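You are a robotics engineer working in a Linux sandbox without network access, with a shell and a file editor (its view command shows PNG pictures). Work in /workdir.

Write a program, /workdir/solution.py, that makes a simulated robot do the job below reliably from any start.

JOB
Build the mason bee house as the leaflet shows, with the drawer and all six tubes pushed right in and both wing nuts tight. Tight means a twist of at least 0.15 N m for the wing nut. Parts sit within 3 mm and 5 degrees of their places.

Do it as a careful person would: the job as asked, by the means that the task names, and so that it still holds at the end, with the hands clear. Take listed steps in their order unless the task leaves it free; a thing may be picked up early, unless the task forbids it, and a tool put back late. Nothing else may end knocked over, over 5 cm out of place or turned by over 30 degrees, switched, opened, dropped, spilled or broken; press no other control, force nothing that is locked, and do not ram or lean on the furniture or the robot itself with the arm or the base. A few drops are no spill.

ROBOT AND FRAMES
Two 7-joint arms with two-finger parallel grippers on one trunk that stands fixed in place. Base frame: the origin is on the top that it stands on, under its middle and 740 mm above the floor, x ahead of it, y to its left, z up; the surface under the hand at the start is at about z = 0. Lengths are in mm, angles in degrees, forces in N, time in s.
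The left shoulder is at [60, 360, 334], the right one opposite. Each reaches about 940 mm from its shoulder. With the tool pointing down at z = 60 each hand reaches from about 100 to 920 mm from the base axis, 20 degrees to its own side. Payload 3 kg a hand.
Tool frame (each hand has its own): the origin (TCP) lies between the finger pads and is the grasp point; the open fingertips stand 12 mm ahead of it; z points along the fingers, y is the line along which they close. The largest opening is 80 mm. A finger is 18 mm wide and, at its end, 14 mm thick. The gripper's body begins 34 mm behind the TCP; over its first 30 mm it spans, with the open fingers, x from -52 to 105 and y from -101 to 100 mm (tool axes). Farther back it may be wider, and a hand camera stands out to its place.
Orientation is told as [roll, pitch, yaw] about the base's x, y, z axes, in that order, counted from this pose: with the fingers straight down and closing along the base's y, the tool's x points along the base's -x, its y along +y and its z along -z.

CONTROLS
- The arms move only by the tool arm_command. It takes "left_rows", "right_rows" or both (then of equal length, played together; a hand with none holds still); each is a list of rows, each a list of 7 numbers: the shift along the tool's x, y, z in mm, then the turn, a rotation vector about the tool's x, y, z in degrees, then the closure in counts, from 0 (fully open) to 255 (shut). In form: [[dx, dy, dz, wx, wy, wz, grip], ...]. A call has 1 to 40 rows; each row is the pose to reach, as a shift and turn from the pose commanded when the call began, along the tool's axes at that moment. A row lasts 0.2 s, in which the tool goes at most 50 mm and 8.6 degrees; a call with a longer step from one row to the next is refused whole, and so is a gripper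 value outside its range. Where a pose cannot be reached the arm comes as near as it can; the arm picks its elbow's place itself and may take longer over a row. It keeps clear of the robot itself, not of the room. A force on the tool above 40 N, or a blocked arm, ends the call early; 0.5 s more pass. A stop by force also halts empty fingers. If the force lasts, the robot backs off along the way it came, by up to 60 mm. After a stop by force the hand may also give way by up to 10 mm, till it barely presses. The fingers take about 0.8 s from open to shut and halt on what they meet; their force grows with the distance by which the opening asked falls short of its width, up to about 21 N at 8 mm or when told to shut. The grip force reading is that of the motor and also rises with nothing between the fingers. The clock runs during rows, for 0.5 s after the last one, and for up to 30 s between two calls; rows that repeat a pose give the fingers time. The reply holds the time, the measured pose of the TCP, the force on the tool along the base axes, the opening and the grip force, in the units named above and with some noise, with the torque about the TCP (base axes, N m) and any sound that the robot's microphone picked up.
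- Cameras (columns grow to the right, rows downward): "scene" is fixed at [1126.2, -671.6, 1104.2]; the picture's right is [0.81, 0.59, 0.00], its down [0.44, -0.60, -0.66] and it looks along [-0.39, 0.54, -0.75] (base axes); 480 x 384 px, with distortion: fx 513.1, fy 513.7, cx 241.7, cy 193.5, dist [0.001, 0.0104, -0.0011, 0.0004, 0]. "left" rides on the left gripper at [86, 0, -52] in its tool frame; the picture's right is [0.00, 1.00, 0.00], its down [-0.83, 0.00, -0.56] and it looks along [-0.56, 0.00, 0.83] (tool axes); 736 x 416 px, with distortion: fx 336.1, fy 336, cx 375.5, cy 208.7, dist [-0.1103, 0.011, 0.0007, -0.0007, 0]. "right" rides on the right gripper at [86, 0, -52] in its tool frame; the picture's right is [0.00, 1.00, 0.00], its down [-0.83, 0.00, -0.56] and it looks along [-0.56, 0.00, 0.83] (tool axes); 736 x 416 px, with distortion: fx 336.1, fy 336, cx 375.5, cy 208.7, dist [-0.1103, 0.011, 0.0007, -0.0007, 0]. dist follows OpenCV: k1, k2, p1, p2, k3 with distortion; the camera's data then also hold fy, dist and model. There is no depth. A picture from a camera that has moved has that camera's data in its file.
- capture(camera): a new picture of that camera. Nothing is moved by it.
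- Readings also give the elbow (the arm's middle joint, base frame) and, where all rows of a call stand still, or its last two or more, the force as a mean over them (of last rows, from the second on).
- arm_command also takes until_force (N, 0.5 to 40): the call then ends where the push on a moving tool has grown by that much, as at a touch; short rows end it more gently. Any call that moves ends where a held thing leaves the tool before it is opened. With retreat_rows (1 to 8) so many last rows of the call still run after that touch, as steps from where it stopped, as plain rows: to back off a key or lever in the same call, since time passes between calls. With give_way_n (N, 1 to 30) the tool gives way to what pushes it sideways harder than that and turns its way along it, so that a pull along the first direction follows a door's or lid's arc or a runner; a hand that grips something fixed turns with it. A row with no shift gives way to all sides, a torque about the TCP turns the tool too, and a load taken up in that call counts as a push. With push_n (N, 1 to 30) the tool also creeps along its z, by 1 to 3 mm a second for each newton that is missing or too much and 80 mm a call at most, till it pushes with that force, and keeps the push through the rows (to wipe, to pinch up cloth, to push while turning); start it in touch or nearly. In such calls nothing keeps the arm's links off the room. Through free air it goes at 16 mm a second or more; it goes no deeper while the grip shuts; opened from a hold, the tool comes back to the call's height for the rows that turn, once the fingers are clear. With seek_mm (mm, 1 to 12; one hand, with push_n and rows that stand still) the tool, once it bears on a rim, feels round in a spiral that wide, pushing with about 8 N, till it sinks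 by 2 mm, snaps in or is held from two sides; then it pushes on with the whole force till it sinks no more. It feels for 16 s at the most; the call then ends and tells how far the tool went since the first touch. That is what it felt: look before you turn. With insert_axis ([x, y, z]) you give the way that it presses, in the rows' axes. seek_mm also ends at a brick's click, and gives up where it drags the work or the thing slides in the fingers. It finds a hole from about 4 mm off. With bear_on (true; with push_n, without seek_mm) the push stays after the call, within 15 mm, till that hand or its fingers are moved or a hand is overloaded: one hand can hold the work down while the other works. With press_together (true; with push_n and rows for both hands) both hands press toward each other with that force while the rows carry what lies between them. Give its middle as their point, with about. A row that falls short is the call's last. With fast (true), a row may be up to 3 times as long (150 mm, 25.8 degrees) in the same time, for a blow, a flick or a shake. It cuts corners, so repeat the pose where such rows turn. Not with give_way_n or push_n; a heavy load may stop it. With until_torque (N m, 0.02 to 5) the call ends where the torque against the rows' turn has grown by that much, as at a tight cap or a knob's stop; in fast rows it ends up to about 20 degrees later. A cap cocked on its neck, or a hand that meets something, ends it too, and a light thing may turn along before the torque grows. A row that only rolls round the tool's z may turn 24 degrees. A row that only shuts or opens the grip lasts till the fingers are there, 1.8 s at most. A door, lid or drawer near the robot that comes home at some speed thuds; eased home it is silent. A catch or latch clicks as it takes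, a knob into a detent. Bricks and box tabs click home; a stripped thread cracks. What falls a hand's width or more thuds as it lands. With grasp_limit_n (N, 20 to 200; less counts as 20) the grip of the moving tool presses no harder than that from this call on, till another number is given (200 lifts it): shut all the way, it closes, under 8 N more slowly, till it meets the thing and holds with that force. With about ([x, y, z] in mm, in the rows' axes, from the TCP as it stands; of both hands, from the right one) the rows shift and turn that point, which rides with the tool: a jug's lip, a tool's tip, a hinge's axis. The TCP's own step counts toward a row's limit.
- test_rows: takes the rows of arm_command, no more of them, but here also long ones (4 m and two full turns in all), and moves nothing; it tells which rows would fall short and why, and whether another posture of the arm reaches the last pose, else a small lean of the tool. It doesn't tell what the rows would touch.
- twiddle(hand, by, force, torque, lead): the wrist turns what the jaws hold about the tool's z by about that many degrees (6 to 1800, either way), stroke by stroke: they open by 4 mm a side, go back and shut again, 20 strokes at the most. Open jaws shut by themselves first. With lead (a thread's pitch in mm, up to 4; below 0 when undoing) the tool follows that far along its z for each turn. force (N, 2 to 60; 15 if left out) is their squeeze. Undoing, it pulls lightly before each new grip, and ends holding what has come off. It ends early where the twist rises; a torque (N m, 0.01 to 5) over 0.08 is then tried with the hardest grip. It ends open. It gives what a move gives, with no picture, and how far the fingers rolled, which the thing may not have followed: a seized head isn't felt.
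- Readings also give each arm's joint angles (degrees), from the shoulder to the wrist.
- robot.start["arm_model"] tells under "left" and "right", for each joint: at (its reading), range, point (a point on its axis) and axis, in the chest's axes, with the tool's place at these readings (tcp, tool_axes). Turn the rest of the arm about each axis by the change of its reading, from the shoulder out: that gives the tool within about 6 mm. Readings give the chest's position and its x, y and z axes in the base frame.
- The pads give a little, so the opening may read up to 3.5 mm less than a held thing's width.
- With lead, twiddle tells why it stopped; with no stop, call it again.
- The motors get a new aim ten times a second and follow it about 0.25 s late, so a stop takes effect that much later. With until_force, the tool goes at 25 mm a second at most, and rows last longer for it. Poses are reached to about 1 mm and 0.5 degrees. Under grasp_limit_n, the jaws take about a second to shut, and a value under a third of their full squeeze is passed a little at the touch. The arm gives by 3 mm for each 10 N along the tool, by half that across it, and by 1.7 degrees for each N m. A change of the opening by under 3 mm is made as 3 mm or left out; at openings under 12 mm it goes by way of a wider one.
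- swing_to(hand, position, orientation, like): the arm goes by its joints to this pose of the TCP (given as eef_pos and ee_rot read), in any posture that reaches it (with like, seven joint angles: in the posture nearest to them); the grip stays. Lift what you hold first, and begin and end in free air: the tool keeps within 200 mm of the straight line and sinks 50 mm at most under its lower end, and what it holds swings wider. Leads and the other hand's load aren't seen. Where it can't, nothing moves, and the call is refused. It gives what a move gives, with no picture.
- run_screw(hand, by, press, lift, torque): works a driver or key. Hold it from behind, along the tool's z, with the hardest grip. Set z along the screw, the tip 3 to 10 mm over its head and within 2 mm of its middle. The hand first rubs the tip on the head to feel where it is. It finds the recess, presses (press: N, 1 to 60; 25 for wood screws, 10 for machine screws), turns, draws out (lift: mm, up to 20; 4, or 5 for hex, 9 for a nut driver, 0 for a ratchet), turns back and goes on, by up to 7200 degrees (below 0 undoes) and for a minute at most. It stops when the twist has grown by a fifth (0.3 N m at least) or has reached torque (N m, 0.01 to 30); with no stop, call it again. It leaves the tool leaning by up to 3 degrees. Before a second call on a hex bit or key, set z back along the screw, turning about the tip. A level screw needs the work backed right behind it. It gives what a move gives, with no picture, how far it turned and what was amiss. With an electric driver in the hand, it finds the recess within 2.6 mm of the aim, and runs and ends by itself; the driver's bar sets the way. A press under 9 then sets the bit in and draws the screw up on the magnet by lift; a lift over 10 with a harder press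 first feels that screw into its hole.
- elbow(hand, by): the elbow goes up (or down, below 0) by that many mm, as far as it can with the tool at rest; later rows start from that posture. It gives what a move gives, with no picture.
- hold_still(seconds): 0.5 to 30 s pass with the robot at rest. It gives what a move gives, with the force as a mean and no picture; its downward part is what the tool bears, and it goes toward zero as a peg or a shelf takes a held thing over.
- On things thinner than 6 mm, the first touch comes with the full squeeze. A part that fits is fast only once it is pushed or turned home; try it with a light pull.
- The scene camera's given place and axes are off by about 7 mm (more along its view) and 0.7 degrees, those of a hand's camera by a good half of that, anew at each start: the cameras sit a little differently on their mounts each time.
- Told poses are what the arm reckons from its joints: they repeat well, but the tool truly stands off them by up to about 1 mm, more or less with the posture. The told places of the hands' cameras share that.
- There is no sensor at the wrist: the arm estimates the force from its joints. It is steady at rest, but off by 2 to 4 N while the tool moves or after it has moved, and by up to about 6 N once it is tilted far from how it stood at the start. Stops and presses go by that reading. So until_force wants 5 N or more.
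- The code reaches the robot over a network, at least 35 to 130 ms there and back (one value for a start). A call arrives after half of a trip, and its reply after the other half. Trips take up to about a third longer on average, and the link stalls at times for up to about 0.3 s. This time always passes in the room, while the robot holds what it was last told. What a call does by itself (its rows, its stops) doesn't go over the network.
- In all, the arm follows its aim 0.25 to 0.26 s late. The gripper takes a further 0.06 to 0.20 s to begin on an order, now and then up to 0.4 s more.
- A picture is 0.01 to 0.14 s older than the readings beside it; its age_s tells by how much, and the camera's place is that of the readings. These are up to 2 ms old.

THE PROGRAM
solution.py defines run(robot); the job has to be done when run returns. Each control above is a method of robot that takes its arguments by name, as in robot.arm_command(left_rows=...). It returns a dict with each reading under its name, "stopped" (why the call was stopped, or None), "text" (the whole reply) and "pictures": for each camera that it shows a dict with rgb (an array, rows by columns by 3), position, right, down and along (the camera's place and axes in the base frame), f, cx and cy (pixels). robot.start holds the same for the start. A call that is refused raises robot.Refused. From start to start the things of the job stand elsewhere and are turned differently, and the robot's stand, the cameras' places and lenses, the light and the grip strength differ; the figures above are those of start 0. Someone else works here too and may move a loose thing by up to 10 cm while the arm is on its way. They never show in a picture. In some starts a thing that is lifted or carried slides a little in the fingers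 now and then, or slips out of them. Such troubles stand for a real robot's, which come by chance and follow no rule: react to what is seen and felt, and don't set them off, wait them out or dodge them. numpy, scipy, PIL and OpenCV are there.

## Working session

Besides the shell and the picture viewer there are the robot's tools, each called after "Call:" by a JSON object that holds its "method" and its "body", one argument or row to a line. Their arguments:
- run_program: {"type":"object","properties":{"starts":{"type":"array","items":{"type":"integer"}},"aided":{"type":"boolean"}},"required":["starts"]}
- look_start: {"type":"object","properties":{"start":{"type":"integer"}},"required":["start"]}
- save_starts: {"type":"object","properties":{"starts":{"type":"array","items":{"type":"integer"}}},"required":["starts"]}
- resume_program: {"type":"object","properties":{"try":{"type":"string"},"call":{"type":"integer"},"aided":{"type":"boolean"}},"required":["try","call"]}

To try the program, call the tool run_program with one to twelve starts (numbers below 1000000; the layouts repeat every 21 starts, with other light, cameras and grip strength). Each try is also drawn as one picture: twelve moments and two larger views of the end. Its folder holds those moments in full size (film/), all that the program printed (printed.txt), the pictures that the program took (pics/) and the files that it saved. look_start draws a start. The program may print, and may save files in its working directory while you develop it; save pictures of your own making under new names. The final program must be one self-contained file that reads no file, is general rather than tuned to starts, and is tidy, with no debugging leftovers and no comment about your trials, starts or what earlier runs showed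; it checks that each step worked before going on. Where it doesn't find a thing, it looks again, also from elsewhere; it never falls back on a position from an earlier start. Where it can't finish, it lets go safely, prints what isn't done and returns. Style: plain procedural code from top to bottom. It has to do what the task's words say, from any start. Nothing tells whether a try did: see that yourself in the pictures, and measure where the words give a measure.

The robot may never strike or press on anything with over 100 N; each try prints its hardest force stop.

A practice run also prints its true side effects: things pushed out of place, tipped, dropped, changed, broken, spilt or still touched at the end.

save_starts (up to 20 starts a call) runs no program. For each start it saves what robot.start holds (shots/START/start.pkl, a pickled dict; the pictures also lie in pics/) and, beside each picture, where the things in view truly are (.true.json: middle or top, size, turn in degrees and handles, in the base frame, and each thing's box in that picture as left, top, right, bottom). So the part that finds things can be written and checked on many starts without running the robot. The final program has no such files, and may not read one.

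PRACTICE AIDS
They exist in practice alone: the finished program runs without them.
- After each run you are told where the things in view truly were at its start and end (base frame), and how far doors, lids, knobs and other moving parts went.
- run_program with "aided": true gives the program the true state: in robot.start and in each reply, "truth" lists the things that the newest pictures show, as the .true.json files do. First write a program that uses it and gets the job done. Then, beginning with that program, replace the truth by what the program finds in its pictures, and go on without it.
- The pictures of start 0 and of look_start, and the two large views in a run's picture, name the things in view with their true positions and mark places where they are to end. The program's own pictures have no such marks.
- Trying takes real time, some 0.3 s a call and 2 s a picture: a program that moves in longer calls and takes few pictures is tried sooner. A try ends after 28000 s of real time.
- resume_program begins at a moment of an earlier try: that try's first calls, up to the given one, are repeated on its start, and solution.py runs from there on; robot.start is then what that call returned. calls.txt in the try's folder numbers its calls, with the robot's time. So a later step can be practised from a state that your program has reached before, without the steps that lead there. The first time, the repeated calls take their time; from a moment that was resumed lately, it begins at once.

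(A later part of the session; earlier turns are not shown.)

```bash
cd /workdir && cat src/c_eye.py src/d_find.py
```

```text
# ---------------------------------------------------------------- pictures and edge fitting

CAMERA = shift(86, 0, -52)
CAMERA[:3, :3] = np.array([[0, 1, 0], [-0.8265, 0, -0.5629], [-0.5629, 0, 0.8265]]).T


def look(hand):
    """A picture of the hand's camera, with all that is needed to measure in it."""
    order("hold_still", seconds=0.5)
    picture = ROBOT["robot"].capture(camera=hand)["pictures"][hand]
    return make_view(hand, picture, tool_of(hand), gap_of(hand))


def make_view(hand, picture, tool, gap):
    light = cv2.GaussianBlur(np.sqrt(picture["rgb"].astype(np.float32) + 10), (0, 0), 0.8)
    tint = 2 * np.log(light[..., [0, 2]] / light[..., [1]])
    return {"hand": hand, "tool": tool, "gap": gap, "light": light, "tint": tint, "fields": {},
            "focus": np.array([picture["f"], picture["fy"]]), "centre": np.array([picture["cx"], picture["cy"]]),
            "dist": np.array(picture["dist"])}


def edge_field(view, blur):
    """The direction of the picture's edges, as twice their angle, with even faint ones at full strength."""
    if blur not in view["fields"]:
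        a, b = (cv2.Sobel(np.log(view["light"]), cv2.CV_32F, *axis) / 2 for axis in ((1, 0), (0, 1)))
        size = np.sqrt((a * a + b * b).sum(2)) + 1e-6
        doubled = np.dstack([(b * b - a * a).sum(2), -2 * (a * b).sum(2)])
        view["fields"][blur] = cv2.GaussianBlur(doubled * (np.minimum(size / 0.1, 1) / size ** 2)[..., None], (0, 0), blur)
    return view["fields"][blur]


def camera_of(view):
    return view["tool"] @ CAMERA @ MOUNT[view["hand"]]


def project(view, points):
    """The pixels at which points show. Those behind the camera or far aside fall outside the picture."""
    local = apply(inverse(camera_of(view)), points)
    x, y = np.moveaxis(local[..., :2] / np.maximum(local[..., 2:], 1e-3), -1, 0)
    k1, k2, p1, p2, k3 = view["dist"]
    r = np.minimum(x * x + y * y, 3)
    scale = 1 + r * (k1 + r * (k2 + r * k3))
    bent = [x * scale + 2 * p1 * x * y + p2 * (r + 2 * x * x), y * scale + p1 * (r + 2 * y * y) + 2 * p2 * x * y]
    return np.clip(np.stack(bent, -1) * view["focus"] + view["centre"], -1e4, 1e4)


def sample(image, pixels):
    pixels = pixels.astype(np.float32)
    return cv2.remap(image, pixels[..., 0], pixels[..., 1], cv2.INTER_LINEAR, borderMode=cv2.BORDER_REPLICATE)


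def in_picture(view, pixels, margin=4):
    return ((pixels > margin) & (pixels < np.array(view["light"].shape[1::-1]) - 1 - margin)).all(-1)


def hidden(points, eye, boxes, grow):
    """Which points the boxes hide from the eye."""
    way = eye - points
    way[np.abs(way) < 1e-9] = 1e-9
    a = (boxes[:, :, 0] - grow - points[:, None]) / way[:, None]
    b = (boxes[:, :, 1] + grow - points[:, None]) / way[:, None]
    enter, leave = np.minimum(a, b).max(2), np.maximum(a, b).min(2)
    return ((enter < leave) & (leave > 0) & (enter < 1)).any(1)


def own_edges(model, eye):
    """The edge points and directions that a shape shows to an eye, in the shape's frame."""
    points, ways = [model["points"]], [model["ways"]]
    for middle, axis, radius, half, bores in model["rods"]:
        along, sight = np.eye(3)[axis], eye - middle
        out = sight - along * sight[axis]
        near = min(radius / np.linalg.norm(out), 1)
        out /= np.linalg.norm(out)
        for side in (-1, 1):
            rim = middle + radius * (near * out + side * np.sqrt(1 - near ** 2) * np.cross(along, out))
            flank = line_edges([rim - along * (half - 1), rim + along * (half - 1)], min(3, half / 3))
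            ring, ring_ways = ring_edges(middle + side * half * along, axis, radius, 28)
            shown = ((ring - middle) @ out > near * radius) | (side * sight[axis] > half)
            points += [flank[0], ring[shown]]
            ways += [flank[1], ring_ways[shown]]
            for bore in bores if side * sight[axis] > half else ():
                ring, ring_ways = ring_edges(middle + side * half * along, axis, bore)
                points.append(ring)
                ways.append(ring_ways)
    for outline, outline_ways, half in model["plates"]:
        facing = (np.cross((0, 1, 0), outline_ways) * (eye - outline)).sum(1) > 0
        for side in (-1, 1):
            shown = facing != (side * eye[1] > half)
            points.append(outline[shown] + (0, side * half, 0))
            ways.append(outline_ways[shown])
    points, ways = np.vstack(points), np.vstack(ways)
    shown = ~hidden(points, eye, model["boxes"], -0.15)
    return points[shown], ways[shown]


def shown_edges(view, name, pose):
    """The edge points and directions of a thing at a pose that neither the fingers nor other things hide.

    The shell comes with the parts that are built in.
    """
    eye = camera_of(view)[:3, 3]
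    group = {name: pose, **{part: pose @ local for part, local in FITTED.items() if name == "shell"}}
    edges = []
    for owner, (part, at) in enumerate(group.items()):
        points, ways = own_edges(shape_of(part), apply(inverse(at), eye))
        edges.append(np.c_[apply(at, points), ways @ at[:3, :3].T, np.full(len(points), owner)])
    edges = np.vstack(edges)
    edges = edges[in_picture(view, project(view, edges[:, :3]))]
    covers = [(view["tool"], finger_boxes(view["gap"]), 0.8, -1)] if name != "pads" else []
    covers += [(at, shape_of(n)["solid"], -0.4, owner) for owner, (n, at) in enumerate(group.items()) if len(group) > 1]
    covers += [(at, shape_of(n)["solid"], -0.4, -1) for n, at in PLACE.items() if n not in group and n not in BOARDS]
    covers += [(view["tool"] @ grasp, shape_of(n)["solid"], 0.5, -1) for hand, (n, grasp) in HELD.items()
               if n != name and hand == view["hand"]]
    for at, boxes, grow, owner in covers:
        back = inverse(at)
        edges = edges[(edges[:, 6] == owner) | ~hidden(apply(back, edges[:, :3]), apply(back, eye), boxes, grow)]
    return edges[:, :3], edges[:, 3:6]


def match_edges(view, name, pose, reach):
    """For each shown edge point: how far off the picture's edge lies, how strong it is, and that offset's slope."""
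    points, ways = shown_edges(view, name, pose)
    pixels = project(view, points)
    along = project(view, points + ways) - pixels
    length = np.linalg.norm(along, axis=1)
    keep = length > 0.25
    if keep.sum() < 4:
        return np.zeros((0, 3)), np.zeros(0), np.zeros(0), np.zeros((0, 3))
    points, pixels, along = points[keep], pixels[keep], along[keep] / length[keep, None]
    across = np.c_[-along[:, 1], along[:, 0]]
    steps = np.arange(-reach - 1.5, reach + 1.6, 0.5)
    cuts = pixels[:, None] + steps[:, None] * across[:, None]
    profile = sum(sample(view["light"], cuts + a * along[:, None]) for a in (-1.5, 0, 1.5))
    contrast = 2 * np.linalg.norm(profile[:, 2:] - profile[:, :-2], axis=2) / profile.mean((1, 2))[:, None]
    steps = steps[1:-1]
    peak = (contrast[:, 1:-1] >= contrast[:, 2:]) & (contrast[:, 1:-1] > contrast[:, :-2])
    merit = peak * np.sqrt(contrast[:, 1:-1]) * np.exp(-0.7 * (steps[1:-1] / reach) ** 2)
    best, row = merit.argmax(1) + 1, np.arange(len(points))
    a, b, c = contrast[row, best - 1], contrast[row, best], contrast[row, best + 1]
    offset = steps[best] + 0.5 * np.clip(0.5 * (a - c) / np.minimum(a - 2 * b + c, -1e-9), -1, 1)
    slope = np.stack([((project(view, points + 0.1 * e) - pixels) * across).sum(1) / 0.1 for e in np.eye(3)], 1)
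    return points, offset, np.where(merit.max(1) > 0, b, 0), slope


def leverage(points, slope, pose):
    """How shifts and turns of a frame, along its own axes, move edge points across the picture."""
    return np.hstack([slope @ pose[:3, :3], np.radians(np.cross(points - pose[:3, 3], slope)) @ pose[:3, :3]])


def adjust(views, poses, freedom, reaches, cameras=(), pads=False):
    """Moves things, and the named hands' cameras on their mounts, till their edges meet those in the pictures.

    freedom tells how far each of a thing's three shifts and three turns may be expected to be off.
    With pads, the borders of the fully open fingers' pads count too, which sets the cameras right at close range.
    """
    names, poses = list(poses), dict(poses)
    stiffness = 1 / np.r_[np.tile(freedom, len(names)), np.tile([4, 4, 7, 0.4, 0.4, 0.4], len(cameras))] ** 2
    total = np.zeros(len(stiffness))
    for reach in reaches:
        slopes, offsets, weights = [], [], []
        for view in views:
            for i, (name, pose) in enumerate([*poses.items()] + [("pads", view["tool"])] * pads):
                points, offset, contrast, slope = match_edges(view, name, pose, reach)
                rows = np.zeros((len(points), len(total)))
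                if name in poses:
                    rows[:, 6 * i:6 * i + 6] = leverage(points, slope, pose @ shift(*shape_of(name)["middle"]))
                if view["hand"] in cameras:
                    k = 6 * (len(names) + cameras.index(view["hand"]))
                    rows[:, k:k + 6] = -leverage(points, slope, camera_of(view))
                slopes.append(rows)
                offsets.append(offset)
                weights.append(np.clip((contrast - 0.02) / 0.13, 0, 1))
        slopes, offsets, weights = np.vstack(slopes), np.concatenate(offsets), np.concatenate(weights)
        step = np.zeros(len(total))
        for scale in np.geomspace(reach / 2, max(0.5, reach / 6), 5):
            trust = weights / (1 + ((offsets - slopes @ step) / scale) ** 2)
            step = np.linalg.solve(slopes.T @ (slopes * trust[:, None]) + np.diag(stiffness),
                                   slopes.T @ (trust * offsets) - stiffness * total)
        total += step
        moves = [shift(*s[:3]) @ turn(*s[3:]) for s in step.reshape(-1, 6)]
        for name, move in zip(names, moves):
            middle = shift(*shape_of(name)["middle"])
            poses[name] = poses[name] @ middle @ move @ inverse(middle)
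        for hand, move in zip(cameras, moves[len(names):]):
            MOUNT[hand] = MOUNT[hand] @ move
    return poses


def agreement(views, name, pose):
    """The share of a thing's shown edge points that lie on an edge of the pictures; 0 if hardly any show."""
    met = [(np.abs(offset) < 1.1) * np.clip(contrast / 0.08, 0, 1) * (contrast > 0.03)
           for _, offset, contrast, _ in (match_edges(view, name, pose, 3) for view in views)]
    met = np.concatenate(met)
    return met.mean() if len(met) > 25 else 0.0


STANDING = (10, 10, 0.3, 0.1, 0.1, 10)
LOOSE = (10, 10, 5, 5, 5, 10)
FREEDOM = {"shell": STANDING, "tube board": STANDING, "roof board": STANDING, "leaflet": (10, 10, 10, 1, 5, 5)}


def fit(views, name, pose, freedom=STANDING, reaches=(8, 5, 3, 2, 2)):
    pose = adjust(views, {name: pose}, freedom, reaches)[name]
    return pose, agreement(views, name, pose)


def alignment(view, points, ways, offsets, blur):
    """How well some edges run along those of the picture, for each of some shifts."""
    if len(points) < 25:
        return np.zeros(len(offsets))
    angles = 2 * np.arctan2(*(project(view, points + ways) - project(view, points)).T[::-1])
    pixels = project(view, points + offsets[:, None])
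    met = (sample(edge_field(view, blur), pixels) * np.c_[np.cos(angles), np.sin(angles)]).sum(2)
    return (met * in_picture(view, pixels, 1)).mean(1)


def sweep(view, name, pose, count=4):
    """The poses, up to 24 mm and 8 degrees from a given one, at which a standing thing best suits a picture."""
    points, ways = shown_edges(view, name, pose)
    if len(points) < 25:
        return []
    chosen = np.linspace(0, len(points) - 1, min(len(points), 160)).astype(int)
    middle, steps, yaws = points.mean(0), np.arange(-24, 24.1, 1.5), np.arange(-8, 8.1, 1)
    offsets = np.array([(x, y, 0) for x in steps for y in steps])
    turns = [flat(*middle, yaw) @ shift(*-middle) for yaw in yaws]
    scores = np.array([alignment(view, apply(turned, points[chosen]), ways[chosen] @ turned[:3, :3].T, offsets, 2)
                       for turned in turns])
    poses = []
    for _ in range(count):
        i, j = np.unravel_index(scores.argmax(), scores.shape)
        poses.append(shift(*offsets[j]) @ turns[i] @ pose)
        scores[max(i - 2, 0):i + 3, np.linalg.norm(offsets - offsets[j], axis=1) < 4] = -1
    return poses


def view_pose(turned, target, distance):
    """The tool's pose, turned like the one given, that has the target a little above the middle of its picture."""
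    pose = turned.copy()
    pose[:3, 3] = target - turned[:3, :3] @ apply(CAMERA, (0, -0.12 * distance, distance))
    return pose


# ---------------------------------------------------------------- finding things
# A thing is sought by its level edges and its colours, in plans that the pictures give of these levels.

CELL = 2.5
ORANGE, PALE, BROWN = (0.38, -0.44), (0.22, -0.3), (0.27, -0.3)      # log(red / green), log(blue / green)
GREEN, YELLOW, BLUE = (-0.39, -0.3), (0.23, -1.15), (-0.25, 0.16)


def patch(xs, ys, z):
    return np.array([(x, y, z) for x in xs for y in ys], float)


# kind -> height of its origin at rest, the turn after which it looks the same, levels of its edges, its colours
LOOKS = {
    "shell": (0, 360, (135,), [(ORANGE, patch((-70, 70), range(-70, 80, 20), 135)),
                               (ORANGE, patch(range(-50, 51, 20), (76,), 135))]),
    "roof": (8, 180, (10, 25.5), [(GREEN, patch((-80, -40, 40, 80), (-85, -40, 40, 85), 10))]),
    "block": (7, 180, (66, 83.2), [(PALE, patch((-52, -25, 25, 52), (-42, -15, 15, 42), 66))]),
    "drawer": (7, 360, (23.8, 25.6), [(YELLOW, patch(range(-50, 51, 10), (-26.5,), 25.6)),
                                      (PALE, patch(range(-50, 51, 20), (46,), 23.8))]),
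    "guard": (8, 180, (87,), [(GREEN, patch(range(-60, 61, 8), (0,), 87))]),
    "tube": (22.5, 180, (0,), [(BROWN, patch((-2, 2), range(-55, 56, 10), 0))]),
    "tube board": (0, 180, (7.5,), [(BLUE, patch((-95, -30, 30, 95), (-145, -70, 0, 70, 145), 7.5))]),
    "roof board": (0, 180, (7.5,), [(BLUE, patch((-110, -40, 40, 110), (-150, -70, 0, 70, 150), 7.5))]),
    "leaflet": (0, 360, (0, 87.4, 167.8), [(GREEN, patch((80, 100, 120), (13, 23, 33), 44))]),
}
RECLINED = turn(-28, 0, 0)


def table_tint(views):
    """The tint of the brighter, nearly white part of what the views show of the work area."""
    spots = patch(range(250, 600, 8), range(-450, 450, 8), 0)
    tints = []
    for view in views:
        pixels = project(view, spots)
        pixels = pixels[None, in_picture(view, pixels)]
        tint, light = sample(view["tint"], pixels)[0], sample(view["light"], pixels)[0, :, 1]
        plain = np.abs(tint).max(1) < 0.27
        tints.append(tint[plain & (light > np.median(light[plain]))])
    return np.median(np.vstack(tints), 0)


def free_pixels(view, names=(), grow=2):
    """Where the picture shows neither the fingers, nor what they hold, nor the named things."""
    mask = np.full(view["light"].shape[:2], 255, np.uint8)
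    covers = [(view["tool"], finger_boxes(view["gap"]))] + [(PLACE[n], shape_of(n)["solid"]) for n in names]
    if view["hand"] in HELD:
        name, grasp = HELD[view["hand"]]
        covers.append((view["tool"] @ grasp, shape_of(name)["solid"]))
    for pose, boxes in covers:
        for box in boxes:
            pixels = project(view, apply(pose, skin([box + [-grow, grow]], 40)))
            cv2.fillConvexPoly(mask, cv2.convexHull(pixels.astype(np.int32)), 0)
    return (cv2.erode(mask, np.ones((5, 5)), borderValue=0) > 0).astype(np.float32)


def plan_grid(centre, reach):
    steps = [np.arange(-int(r / CELL), int(r / CELL) + 1) * CELL + c for c, r in zip(centre, reach)]
    return np.stack(np.meshgrid(*steps, [0.0], indexing="ij"), -1)[:, :, 0]


def plan_of(views, masks, grid, height, measure):
    """The mean over the views of what a measure gives on a level, seen from above."""
    total, count = 0, 0.3
    for view, mask in zip(views, masks):
        pixels = project(view, grid + (0, 0, height))
        shown = sample(mask, pixels)[..., None]
        total, count = total + shown * measure(view, pixels), count + shown
    return (total / count).astype(np.float32)


def edge_measure(view, pixels):
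    """The edges' strength and direction, the latter as twice their angle."""
    plan = np.log(sample(view["light"], pixels))
    a, b = (cv2.Sobel(plan, cv2.CV_32F, *axis) / 2 for axis in ((0, 1), (1, 0)))
    size = np.sqrt((a * a + b * b).sum(2)) + 1e-6
    doubled = np.dstack([(b * b - a * a).sum(2), -2 * (a * b).sum(2)])
    return doubled * (np.minimum(size / 0.2, 1) / size ** 2)[..., None]


def likeness(tint, colour):
    return np.exp(-0.5 * ((tint - colour) ** 2).sum(-1) / (0.05 + 0.16 * np.linalg.norm(colour)) ** 2)


def candidates(views, name, centre, reach, count, rest=None):
    """The likeliest poses of a thing that stands within reach of a centre, best first."""
    kind = kind_of(name)
    usual, period, levels, colours = LOOKS[kind]
    rest = usual if rest is None else rest
    stance = RECLINED if kind == "leaflet" else np.eye(4)
    points, ways = own_edges(SHAPES[kind], apply(inverse(stance), (0, 0, 1e4)))
    points, ways = apply(stance, points), ways @ stance[:3, :3].T
    level = np.abs(points[:, 2:] - levels)
    chosen = ((level.min(1) < 0.3) & (np.abs(ways[:, 2]) < 0.1)).nonzero()[0]
    chosen = chosen[np.linspace(0, len(chosen) - 1, 70).astype(int)]
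    points, level = points[chosen], level[chosen].argmin(1)
    angles = np.degrees(np.arctan2(ways[chosen, 1], ways[chosen, 0]))
    rim = int(np.linalg.norm(points[:, :2], axis=1).max() / CELL) + 3
    grid = plan_grid(centre, np.add(reach, rim * CELL))
    house = ("shell", *FITTED) if name in ("shell", *FITTED) else ()
    covers = [n for n in PLACE if n != name and n not in BOARDS + TUBES + NUTS + house]
    masks = [free_pixels(view, covers, -2) for view in views]
    edges = []
    for height in levels:
        field = cv2.GaussianBlur(plan_of(views, masks, grid, rest + height, edge_measure), (0, 0), 0.8)
        edges.append([field @ np.float32([np.cos(a), np.sin(a)]) for a in np.radians(np.arange(0, 360, 20))])
    paints = [plan_of(views, masks, grid, rest + spots[0, 2],
                      lambda v, pixels: likeness(sample(v["tint"], pixels) - WHITE[v["hand"]], colour)[..., None])[..., 0]
              for colour, spots in colours]
    rows, columns = np.array(grid.shape[:2]) - 2 * rim
    best, best_yaw = np.full((rows, columns), -9, np.float32), np.zeros((rows, columns))
    painted = np.vstack([spots for _, spots in colours])
    for yaw in range(0, period, 3):
        layers = [[edges[k][int(round((a + yaw) / 10)) % 18] for k, a in zip(level, angles)],
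                  [paint for paint, (_, spots) in zip(paints, colours) for _ in spots]]
        score = 0
        for weight, plans, spots in zip((1, 0.5), layers, (points, painted)):
            votes = np.zeros((rows, columns), np.float32)
            for plan, (i, j) in zip(plans, np.round(apply(turn(0, 0, yaw), spots)[:, :2] / CELL).astype(int) + rim):
                votes += plan[i:i + rows, j:j + columns]
            score = score + weight * votes / len(spots)
        best_yaw[score > best] = yaw
        best = np.maximum(best, score)
    found = []
    for _ in range(count):
        i, j = np.unravel_index(best.argmax(), best.shape)
        found.append((flat(*grid[i + rim, j + rim, :2], rest, best_yaw[i, j]) @ stance, best[i, j]))
        best[max(i - 5, 0):i + 6, max(j - 5, 0):j + 6] = -9
    return found


def clutter(view, mask):
    """Where the picture has sharp edges of all directions close together, apart from those of the boards."""
    mask = mask.copy()
    for name in BOARDS:
        rims = apply(PLACE[name], box_edges(shape_of(name)["boxes"], 2)[0])
        for x, y in project(view, rims).astype(int):
            cv2.circle(mask, (x, y), 2, 0, -1)
    a, b = (cv2.Sobel(np.log(view["light"]), cv2.CV_32F, *axis) / 2 for axis in ((1, 0), (0, 1)))
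    size = np.sqrt((a * a + b * b).sum(2)) + 1e-6
    weight = mask * np.clip((size - 0.06) / 0.2, 0, 1) / size ** 2
    width = view["focus"][0] * 7 / camera_of(view)[2, 3]
    xx, xy, yy = (cv2.GaussianBlur(part.sum(2) * weight, (0, 0), width) for part in (a * a, a * b, b * b))
    return (xx + yy - np.hypot(xx - yy, 2 * xy)) * width / 6


def nut_spots(views, centre, reach, count):
    """Places where something small lies on the table or a board, the most striking first."""
    grid = plan_grid(centre, reach)
    masks = [free_pixels(view, [n for n in PLACE if n not in BOARDS], 3) for view in views]
    for view, mask in zip(views, masks):
        view["clutter"] = clutter(view, mask)
    score = plan_of(views, masks, grid, 10, lambda v, pixels: np.sqrt(sample(v["clutter"], pixels).clip(0))[..., None])
    score = cv2.GaussianBlur(score, (0, 0), 1)
    near = [(np.abs(apply(inverse(PLACE[name]), grid)[..., :2]) < shape_of(name)["high"][:2] + 130).all(2)
            for name in BOARDS]
    score[~(near[0] | near[1])] = 0
    for hand in HANDS:
        score[np.linalg.norm(grid[..., :2] - ROBOT[hand]["points"][0, :2], axis=2) < 150] = 0
    spots = []
    for _ in range(count):
        i, j = np.unravel_index(score.argmax(), score.shape)
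        spots.append(grid[i, j] + (0, 0, ground_at(grid[i, j])))
        score[np.linalg.norm(grid - grid[i, j], axis=2) < 24] = 0
    return spots


def hole_darkness(views, pose):
    """How much darker the block's holes are than the wood between them, if it has this pose."""
    darkness = []
    for view in views:
        sight = apply(inverse(pose), camera_of(view)[:3, 3]) - (0, -50, 33)
        spots = [project(view, apply(pose, np.add(HOLES, (aside, 0, 0)))) for aside in (0, 15)]
        shown = sample(free_pixels(view, [n for n in PLACE if n != "block" and n not in BOARDS], -3), spots[0][None])[0] > 0.5
        if -sight[1] > 0.12 * np.linalg.norm(sight) and shown.sum() > 2:
            hole, wood = (sample(view["light"], pixels[None, shown]).mean() for pixels in spots)
            darkness.append(np.log(wood / hole))
    return np.median(darkness) if darkness else None


def ground_at(spot):
    """The height of the table or the board at a spot."""
    on = [(np.abs(apply(inverse(PLACE[name]), spot)[..., :2]) < shape_of(name)["high"][:2]).all(-1) for name in BOARDS]
    return 8.0 * (on[0] | on[1])


def resting(views, name, pose):
    """Fits a thing's pose. If it lies level at a height where things rest, it is taken to be exactly there."""
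    if name in TUBES:
        racked = "rack" not in PLACE or (np.abs(apply(inverse(PLACE["rack"]), pose[:3, 3])[:2] + (0, 88)) < (92, 30)).all()
        return fit(views, name, flat(*pose[:2, 3], 22.5 if racked else ground_at(pose[:3, 3]) + 6.5, yaw_of(pose)))
    pose, score = fit(views, name, pose, FREEDOM.get(name, LOOSE))
    for height in (0, 8):
        if lean_of(pose) < 1.5 and abs(pose[2, 3] - height) < 3.5:
            return fit(views, name, flat(*pose[:2, 3], height, yaw_of(pose)), reaches=(3, 2))
    return pose, score


def find(views, name, centre, reach):
    """Looks for a thing in the views and notes its pose. Tells whether it was found."""
    fits = []
    starts = candidates(views, name, centre, reach, 12 if name in TUBES else 3) if views else []
    if views and name in TUBES and SLOTS:
        starts += candidates(views, name, centre, reach, 8, rest=11)
    for pose, _ in starts:
        pose, score = resting(views, name, pose)
        twins = [apply(inverse(PLACE[n]), pose[:3, 3]) for n in TUBES if name in TUBES and n != name and n in PLACE]
        if all((np.abs(twin) > (10, 100, 20)).any() for twin in twins):
            fits.append((score, pose))
    score, pose = max(fits, key=lambda entry: entry[0], default=(0, None))
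    if score < 0.55:
        return False
    if name == "block":
        front, back = hole_darkness(views, pose), hole_darkness(views, pose @ turn(0, 0, 180))
        if front is None and back is None:
            return False
        if (0.1 if front is None else front) < (0.1 if back is None else back):
            pose = resting(views, name, pose @ turn(0, 0, 180))[0]
    put(name, pose)
    return True


LYING = shift(0, 0, 6.9) @ turn(90, 0, 0) @ shift(0, 0, -8.5)
# how a nut can rest, upright or lying; the turn after which it looks the same; its freedom
STANCES = [(np.eye(4), 180, (2, 2, 1, 0.3, 0.3, 8)), (LYING, 360, (2, 1.5, 2, 1.5, 8, 10))]


def nut_scores(views, name, pose, offsets):
    """How well a nut's outline meets the pictures' edges, for each of some shifts of a pose."""
    total = np.zeros(len(offsets))
    for view in views:
        points, ways = shown_edges(view, name, pose)
        if len(points):
            pixels = project(view, points)
            angles = 2 * np.arctan2(*(project(view, points + ways) - pixels).T[::-1])
            moved = project(view, points.mean(0) + offsets) - project(view, points.mean(0))
            met = sample(edge_field(view, 0.7), pixels + moved[:, None]) * np.c_[np.cos(angles), np.sin(angles)]
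            total += met.sum((1, 2)) / max(len(points), 115)
    return total / len(views)


def nut_at(views, name, spot, reach, rises=(0,)):
    """Looks whether a nut stands or lies near a spot, or some heights above it, and if so notes its pose."""
    steps = np.linspace(-reach, reach, min(2 * reach + 1, 101))
    offsets = np.vstack([patch(steps, steps, z) for z in rises])
    for twin in set(NUTS) & set(PLACE) - {name}:
        offsets = offsets[np.linalg.norm(spot + offsets - middle_of(twin), axis=1) > 16]
    if spot[2] < 20:
        grounds = [ground_at(spot + offsets + (x, y, 0)) for x in (-12, 12) for y in (-12, 12)]
        offsets = np.vstack([offsets[(np.min(grounds, 0) <= z) & (np.max(grounds, 0) >= z)] + (0, 0, z - spot[2])
                             for z in (0, 4, 8)])
    fits = []
    for stance, period, freedom in STANCES:
        starts = []
        for yaw in range(0, period, 10):
            scores = nut_scores(views, name, flat(*spot, yaw) @ stance, offsets)
            starts.append((scores.max(), flat(*spot + offsets[scores.argmax()], yaw) @ stance))
        for _, start in sorted(starts, key=lambda entry: -entry[0])[:4]:
            pose = adjust(views, {name: start}, freedom, (3, 2, 2))[name]
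            fits.append((nut_scores(views, name, pose, np.zeros((1, 3)))[0] * agreement(views, name, pose), pose))
    score, pose = max(fits, key=lambda entry: entry[0])
    if score > 0.17:
        put(name, pose)
    return score > 0.17
```

```bash
cd /workdir && cat src/e_plan.py
```

```text
# ---------------------------------------------------------------- planning

BLOCK_HOME = shift(0, 19.5, 47.7)
HOMES = {"drawer": shift(0, -52.5, 11.7), "block": BLOCK_HOME, "guard": shift(0, -71.7, 47.7), "roof": shift(0, -6, 136)}
TUBE_HOMES = [shift(x, -15, z - 0.7) for x, _, z in HOLES]      # in the block's frame, the lower row first


def grasps(width, opening, points, turns):
    """Grasps: the tool's pose in the thing's frame, the width between the pads and the opening to come with."""
    return [(shift(*point) @ aimed(*angles), width, opening) for angles in turns for point in points]


ACROSS, ALONG = ((0, 0), (180, 0)), ((90, 0), (-90, 0))
GRASPS = {
    "shell": grasps(12, 34, [(x, 76.5, 118) for x in (0, 15, -15)], ACROSS)
    + grasps(12, 26, [(x, 76.5, 128) for x in (25, -25)], ACROSS),
    "drawer": grasps(7, 17, [(19, -26.5, 24), (-19, -26.5, 24)], ACROSS),
    "block": grasps(17.8, 38, [(0, 0, 80)], ALONG) + grasps(17.8, 38, [(0, 15, 80), (0, -15, 80)], ALONG)
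    + grasps(17.8, 38, [(0, 0, 83)], [(heading, lean) for lean in (20, -20, 42, -42) for heading in (90, -90)]),
    "guard": grasps(6, 26, [(0, 0, 84), (20, 0, 84), (-20, 0, 84)], ACROSS),
    "roof": grasps(20, 40, [(0, 0, 24), (0, 20, 24), (0, -20, 24)], ALONG),
    "tube": grasps(13, 19, [(0, -59.5, 3)], [(90, 33), (90, 26), (90, 40)]),
}
MOVING_GRASPS = {
    "drawer": GRASPS["drawer"] + grasps(5.1, 15, [(-57.2, 10, 24), (57.2, 10, 24)], ALONG)
    + grasps(5.2, 15, [(0, 45.8, 24)], ACROSS),
    "tube": grasps(13, 19, [(0, y, 7) for y in (0, 15, -15)], ALONG),
}

# kind -> where it begins to enter the house and where it is let go, as shifts from its home
WAYS = {"drawer": ((0, -78.5, 1.8), (0, -29, 0.6)), "block": ((0, 0, 87.5), (0, 0, 0)),
        "guard": ((0, 0, 87.5), (0, 0, 0)), "roof": ((0, 0, 20), (0, 0, -1)), "tube": ((0, -95, 0.9), (0, -37, 0.7))}
# kind -> the point that is pushed on, and the leans of the tool that can do it
PUSHES = {"drawer": ((0, -48.5, 13), (35, 25, 45)), "tube": ((0, -60, 0), (58, 65))}
FINGER_EDGE = shift(9, 0, 12)
# kind -> how far from home a part's farthest corner may seem to be
SLACK = {"drawer": 1.5, "tube": 1.3, "block": 2.5, "guard": 2.8, "roof": 5.5}


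def put(name, pose):
    """Notes where a thing is. The shell and the parts that are built in go together."""
    if name in FITTED:
        name, pose = "shell", pose @ inverse(FITTED[name])
    PLACE[name] = pose
    if name == "shell":
        PLACE.update({part: pose @ local for part, local in FITTED.items()})


def without(name, test, *arguments, **options):
    """What a test gives if a thing is out of the way."""
    stood = PLACE.pop(name)
    result = test(*arguments, **options)
    PLACE[name] = stood
    return result


def hands_for(name):
    """The hands, the one whose shoulder is nearer to the thing first."""
    return sorted(HANDS, key=lambda hand: np.linalg.norm(ROBOT[hand]["points"][0] - middle_of(name)))


def floor_of(name):
    """The height of what a nut rests on."""
    lowest = apply(PLACE[name], (0, 0, 8.5))[2] - 7.5
    return min((0, 8, apply(PLACE["roof"], (0, 0, 10))[2]), key=lambda level: abs(level - lowest))


def pinch(name, point, heading, lean, above=0):
    """The tool's pose in a nut's frame that has a point between the pads and the fingertips just clear of the floor."""
    pose = aimed(heading, lean)
    height = floor_of(name) + above + 1.4 + np.abs(pose[2, :3]) @ FINGER_EDGE[:3, 3]
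    pose[:3, 3] = point + pose[:3, 2] * (height - point[2]) / pose[2, 2]
    return inverse(PLACE[name]) @ pose


def hub_grasps(name):
    hub = apply(PLACE[name], (0, 0, 4.6))
    return [(pinch(name, hub, yaw_of(PLACE[name]) + side, 0, 0.8), 12.6, 30) for side in (0, 180)]


def wing_grasps(name):
    """Grasps of a nut by the tips of its wings. That of a lying nut has the camera above when the nut is stood up."""
    pose = PLACE[name]
    turns = [(yaw_of(pose) + side, 0) for side in (90, -90)]
    if lean_of(pose) > 45:
        turns = [(np.degrees(np.arctan2(pose[1, 2], pose[0, 2])), lean) for lean in (-10, 0)]
    return [(pinch(name, apply(pose, (0, 0, 13)), *angles), 33, 42) for angles in turns]


def nut_grasps(name):
    """The grasps with which a nut can be stood up."""
    return wing_grasps(name) + (hub_grasps(name) if lean_of(PLACE[name]) < 45 else [])


def moving_grasps(name):
    """Grasps that do for moving a thing aside. A nut is taken any way round, or above a board's edge by its ends."""
    if name not in NUTS:
        return MOVING_GRASPS.get(kind_of(name), GRASPS[kind_of(name)])
    middle, yaw = apply(PLACE[name], (0, 0, 7.5)), yaw_of(PLACE[name])
    turns = sorted(range(0, 360, 15), key=lambda angle: abs(wrap(2 * angle)))
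    return [(pinch(name, apply(flat(*middle, yaw + angle), (aside, 0, 0)), yaw + angle, lean, above), 12, 42)
            for above, lean, aside in ((0, 0, 0), (0, -22, 0), (8, 0, 0), (0, 0, 5), (0, 0, -5), (8, -22, 0))
            for angle in turns[:6 if above else None]]


def takings(name, options, hands=None):
    """The hands and grasps by which a thing can be taken, each with the pose that the thing is then said to have."""
    for hand in hands or hands_for(name):
        poses = [PLACE[name]]
        if name in TUBES:
            way = poses[0][:3, 1] * np.sign(poses[0][:3, 1] @ (ROBOT[hand]["points"][0] - poses[0][:3, 3]))
            level = flat(*poses[0][:3, 3], np.degrees(np.arctan2(-way[0], way[1]))) @ turn(np.degrees(way[2]), 0, 0)
            poses = [level, level @ turn(0, 0, 180)] if options is GRASPS["tube"] else poses
        for pose in poses:
            for grasp in options:
                if passable(hand, [raised(pose @ grasp[0], 55), pose @ grasp[0]], grasp[2], (name,)):
                    yield hand, grasp, pose


def way_in(name):
    """The direction in which a part goes in, in its own frame."""
    return np.array([0, 1, 0] if kind_of(name) in PUSHES else [0, 0, -1])


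def on_way(name, home, depth):
    """The part's pose when it has entered the house by so much."""
    return PLACE["shell"] @ home @ shift(*WAYS[kind_of(name)][0] + depth * way_in(name))


def way_of(name, home):
    """The part's poses clear of the house and where it is let go."""
    return on_way(name, home, -40 if name in TUBES else -16), PLACE["shell"] @ home @ shift(*WAYS[kind_of(name)][1])


def plan_part(name, home, spare=5, hands=None):
    """A taking with which the part can also be built in, or None."""
    way = way_of(name, home)
    if load_room(name, way[0], ("shell", *FITTED, *BOARDS)) < 5 + spare / 2:
        return None
    for hand, grasp, pose in takings(name, GRASPS[kind_of(name)], hands):
        if without(name, passable, hand, [at @ grasp[0] for at in way], grasp[2], ("shell",), spare):
            return hand, grasp, pose
    return None


def best_plan(name, home):
    """As plan_part, by the nearer hand if it has some room to spare."""
    plans = (plan_part(name, home, spare, [hand]) for spares in ((9, 5), (2,)) for hand in hands_for(name) for spare in spares)
    return next(filter(None, plans), None)


def plan_push(name, home, hands=HANDS, spare=5):
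    """A hand, and its pose when its shut fingers have pushed the part home, or None."""
    point, leans = PUSHES[kind_of(name)]
    end = PLACE["shell"] @ home @ shift(*point) @ shift(-0.12 * home[0, 3], 0, 0)
    back = shift(*end[:3, 1] * (WAYS[kind_of(name)][1][1] - 15))
    for hand in hands:
        for lean in leans:
            pose = end @ aimed(90, lean) @ inverse(FINGER_EDGE)
            if without(name, passable, hand, [back @ pose, pose], 0, spare=spare):
                return hand, pose
    return None


def plan_backing(hand, home, postures, spare=4):
    """The pose in which a hand's shut fingers stand behind the shell, in line with the push on a part, or None."""
    for height in home[2, 3] + np.array([10, 30]):
        for lean in (55, 42, 68):
            for aside in (0, 25, -25, 50, -50):
                edge = shift(home[0, 3], 83.5 + 13.5 * abs(np.sin(np.radians(aside))), np.clip(height, 45, 122))
                pose = PLACE["shell"] @ edge @ aimed(aside - 90, lean) @ inverse(FINGER_EDGE)
                if all(passable(hand, [pose @ shift(0, 0, -25), pose], 0, ("shell", *FITTED), spare, other_joints=joints)
                       for joints in postures):
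                    return pose
    return None


def drawer_goes_in(spare):
    return goes_in("drawer", HOMES["drawer"], spare)


def supposing(homes, drift, test, *arguments):
    """What a test gives once some more parts are built in and the house has been pushed back by so much."""
    places, fitted = dict(PLACE), dict(FITTED)
    FITTED.update({**homes, **fitted})
    put("shell", PLACE["shell"] @ shift(0, drift, 0))
    result = test(*arguments)
    for table, before in ((PLACE, places), (FITTED, fitted)):
        table.clear()
        table.update(before)
    return result


def goes_in(name, home, spare):
    """Whether a part is built in or can be. A tube may be tight, so the other hand has to get behind the house."""
    if name in FITTED:
        return True
    plan = plan_part(name, home, spare)
    if plan is None or kind_of(name) not in PUSHES:
        return plan is not None
    push = plan_push(name, home, (plan[0], other(plan[0])), spare)
    return bool(push) and (name == "drawer" or plan_backing(other(push[0]), home, [solve(*push)], spare / 2) is not None)


def nuts_in_reach(spare):
    """Whether each nut can be taken, in a few ways if there is to be much to spare."""
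    return all(len(list(islice(takings(name, moving_grasps(name)), spare // 3))) == spare // 3
               for name in NUTS if name in PLACE)


def studs_in_reach(spare):
    return all(any(plan_turning(stud, hand, spare) for hand in HANDS) for stud in STUDS)


def rest_goes_in(spare):
    """Whether all the parts after the drawer can be built in where the shell stands, which gives way to the pushes."""
    end = PLACE["shell"] @ BLOCK_HOME @ shift(0, -75, 18) @ aimed(90, 58)
    if solve(hands_for(TUBES[5])[0], end, spare=spare) is None:
        return False
    done, far = {"drawer": HOMES["drawer"]}, 20 + spare
    for name, home, drift in [("block", BLOCK_HOME, 0), (TUBES[0], BLOCK_HOME @ TUBE_HOMES[0], 0),
                              (TUBES[5], BLOCK_HOME @ TUBE_HOMES[2], far), ("guard", HOMES["guard"], far),
                              ("roof", HOMES["roof"], far)]:
        if not supposing(done, drift, goes_in, name, home, spare):
            return False
        if name == "guard" and not supposing(done, 8, nuts_in_reach, spare):
            return False
        done[name] = home
    return supposing(done, 15, studs_in_reach, spare // 2)


def off_site(name):
    """Whether a thing is out of the space between the boards, where the house is built."""
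    frame = inverse(PLACE["tube board"])
    x, y, _ = apply(frame, middle_of(name))
    return x * np.sign(apply(frame, middle_of("roof board"))[0]) < 100 or abs(y) > 180


def free_places(name):
    """Poses on and between the boards where a thing has room, the roomier and nearer ones first.

    Once the drawer is in, the shell had best face the tubes, with room behind it.
    """
    if name in TUBES:
        empty = [slot for slot in SLOTS if distances(slot[None, :3, 3], (name,))[0] > 10]
        return sorted((slot @ turn(0, 0, yaw) for slot in empty for yaw in (0, 180)), key=lambda at: sum(apart(PLACE[name], at)))
    stance = np.eye(4)
    if name in NUTS:
        stance = shift(*-PLACE[name][:2, 3], -floor_of(name)) @ PLACE[name]
    frame = PLACE["tube board"]
    corners = np.vstack([apply(inverse(frame) @ PLACE[board], shape_of(board)["points"]) for board in BOARDS])
    body = apply(stance, shape_of(name)["skin"])
    low, high = body.min(0), body.max(0)
    foot = patch(*[np.linspace(a, b, int((b - a) / 12) + 2) for a, b in zip(low[:2], high[:2])], 7)
    edge = max(20, 0.9 * (high - low)[:2].min() / 2)
    skip = (name, *FITTED) if name == "shell" else (name,)
    found = []
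    for spot in apply(frame, patch(*[np.arange(a + edge, b - edge, 17) for a, b in
                                     zip(corners.min(0)[:2], corners.max(0)[:2])], 0)):
        ground = ground_at(spot)
        if distances(np.array([[*spot[:2], ground + 7]]), skip + BOARDS * bool(ground))[0] < edge:
            continue
        for yaw in range(0, 360, 15 if name == "shell" else 30):
            pose = flat(*spot[:2], ground, yaw_of(frame) + yaw)
            room = distances(apply(pose, foot), skip + BOARDS * bool(ground)).min()
            if room > 9 and (ground_at(apply(pose, foot * 1.05)) == ground).all():
                moved, turned = apart(PLACE[name], pose @ stance)
                if name == "shell" and FITTED:
                    x, y, _ = apply(inverse(pose), frame[:3, 3])
                    turned = 4 * abs(np.degrees(np.arctan2(x, -y)))
                    moved, room = moved / 2, distances(apply(pose @ shift(0, 22, 0), foot), skip).min()
                found.append((moved + 0.3 * turned - 4 * min(room, 30), pose @ stance))
    return [pose for _, pose in sorted(found, key=lambda entry: entry[0])]


def plan_move(name, goal, options):
    """One of some takings, and a height at which a thing can be moved to a pose with it, or None."""
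    way = [between(PLACE[name], goal, share) for share in np.linspace(0, 1, 11)]
    for lift in (7, 16, 30, 45, 105):
        if min(load_room(name, raised(pose, lift), FITTED if name == "shell" else ()) for pose in way) > 5:
            for hand, grasp, _ in options:
                tools = [raised(pose, lift) @ grasp[0] for pose in way] + [goal @ grasp[0]]
                if without(name, passable, hand, tools, grasp[2]):
                    return hand, grasp, lift
            return None
    return None


def plan_place(name, need):
    """A pose of a thing at which a need is met, with the move that takes it there, or None."""
    start = PLACE[name]
    options = list(islice(takings(name, moving_grasps(name)), 12))
    places = free_places(name) if options else []
    for spare, goals in ((14, places[:80]), (8, places[:700]), (3, places[:200])):
        for goal in goals:
            put(name, goal)
            fine = need(spare)
            put(name, start)
            move = fine and plan_move(name, goal, options)
            if move:
                return goal, *move
    return None


STUDS = shift(-68, 0, 10), shift(68, 0, 10)                             # in the roof's frame
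LEDGES = [shift(x, y, 10) for x in (-62, 62) for y in (-67, 67)]        # where a nut can be stood on the roof


def plan_standing(name, spare=5):
    """A taking with which a nut can be stood on the roof, and its pose there, or None."""
    for hand, grasp, _ in takings(name, nut_grasps(name)):
        goals = [PLACE["roof"] @ ledge @ turn(0, 0, yaw) for ledge in LEDGES for yaw in range(0, 360, 15)]
        goals = [goal for goal in goals if without(name, hand_room, goal @ grasp[0], grasp[2]) > 3.5]
        for need in (20, spare):
            for goal in goals:
                if without(name, passable, hand, [raised(goal, 45) @ grasp[0], goal @ grasp[0]], grasp[2], spare=need):
                    return hand, grasp, goal
    return None


def steadyings(hand, stud, postures, spare):
    """The poses in which a hand's shut fingers rest on the roof, across from a stud and clear of the other arm."""
    for lean in (55, 42, 68):
        for y in (-72, 72):
            spot = PLACE["roof"] @ shift(-stud[0, 3], y, 10)
            for aside in (0, 30, -30, 60, -60):
                pose = spot @ aimed(np.degrees(np.arctan2(-y, stud[0, 3])) + aside, lean) @ shift(9, 0, -12)
                if all(passable(hand, [raised(pose, 25), pose], 0, ("roof", "shell"), spare, other_joints=joints)
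                       for joints in postures):
                    yield pose


def plan_turning(stud, hand, spare=5):
    """The pose from which a hand can turn a nut by half a turn while the other steadies the house, and its postures."""
    for heading in range(0, 360, 20):
        start = PLACE["roof"] @ stud @ shift(0, 0, 17) @ aimed(heading, 0)
        sweep = [start @ turn(0, 0, angle) for angle in range(0, 181, 45)]
        if passable(hand, [raised(start, 45)] + sweep, 42, NUTS, spare + 5):
            postures = follow(hand, start, sweep[2], solve(hand, start))
            postures = postures and postures + (follow(hand, sweep[2], sweep[4], postures[-1]) or [])
            if postures and next(steadyings(other(hand), stud, postures[::6], spare), None) is not None:
                return start, postures[::6]
    return None
```

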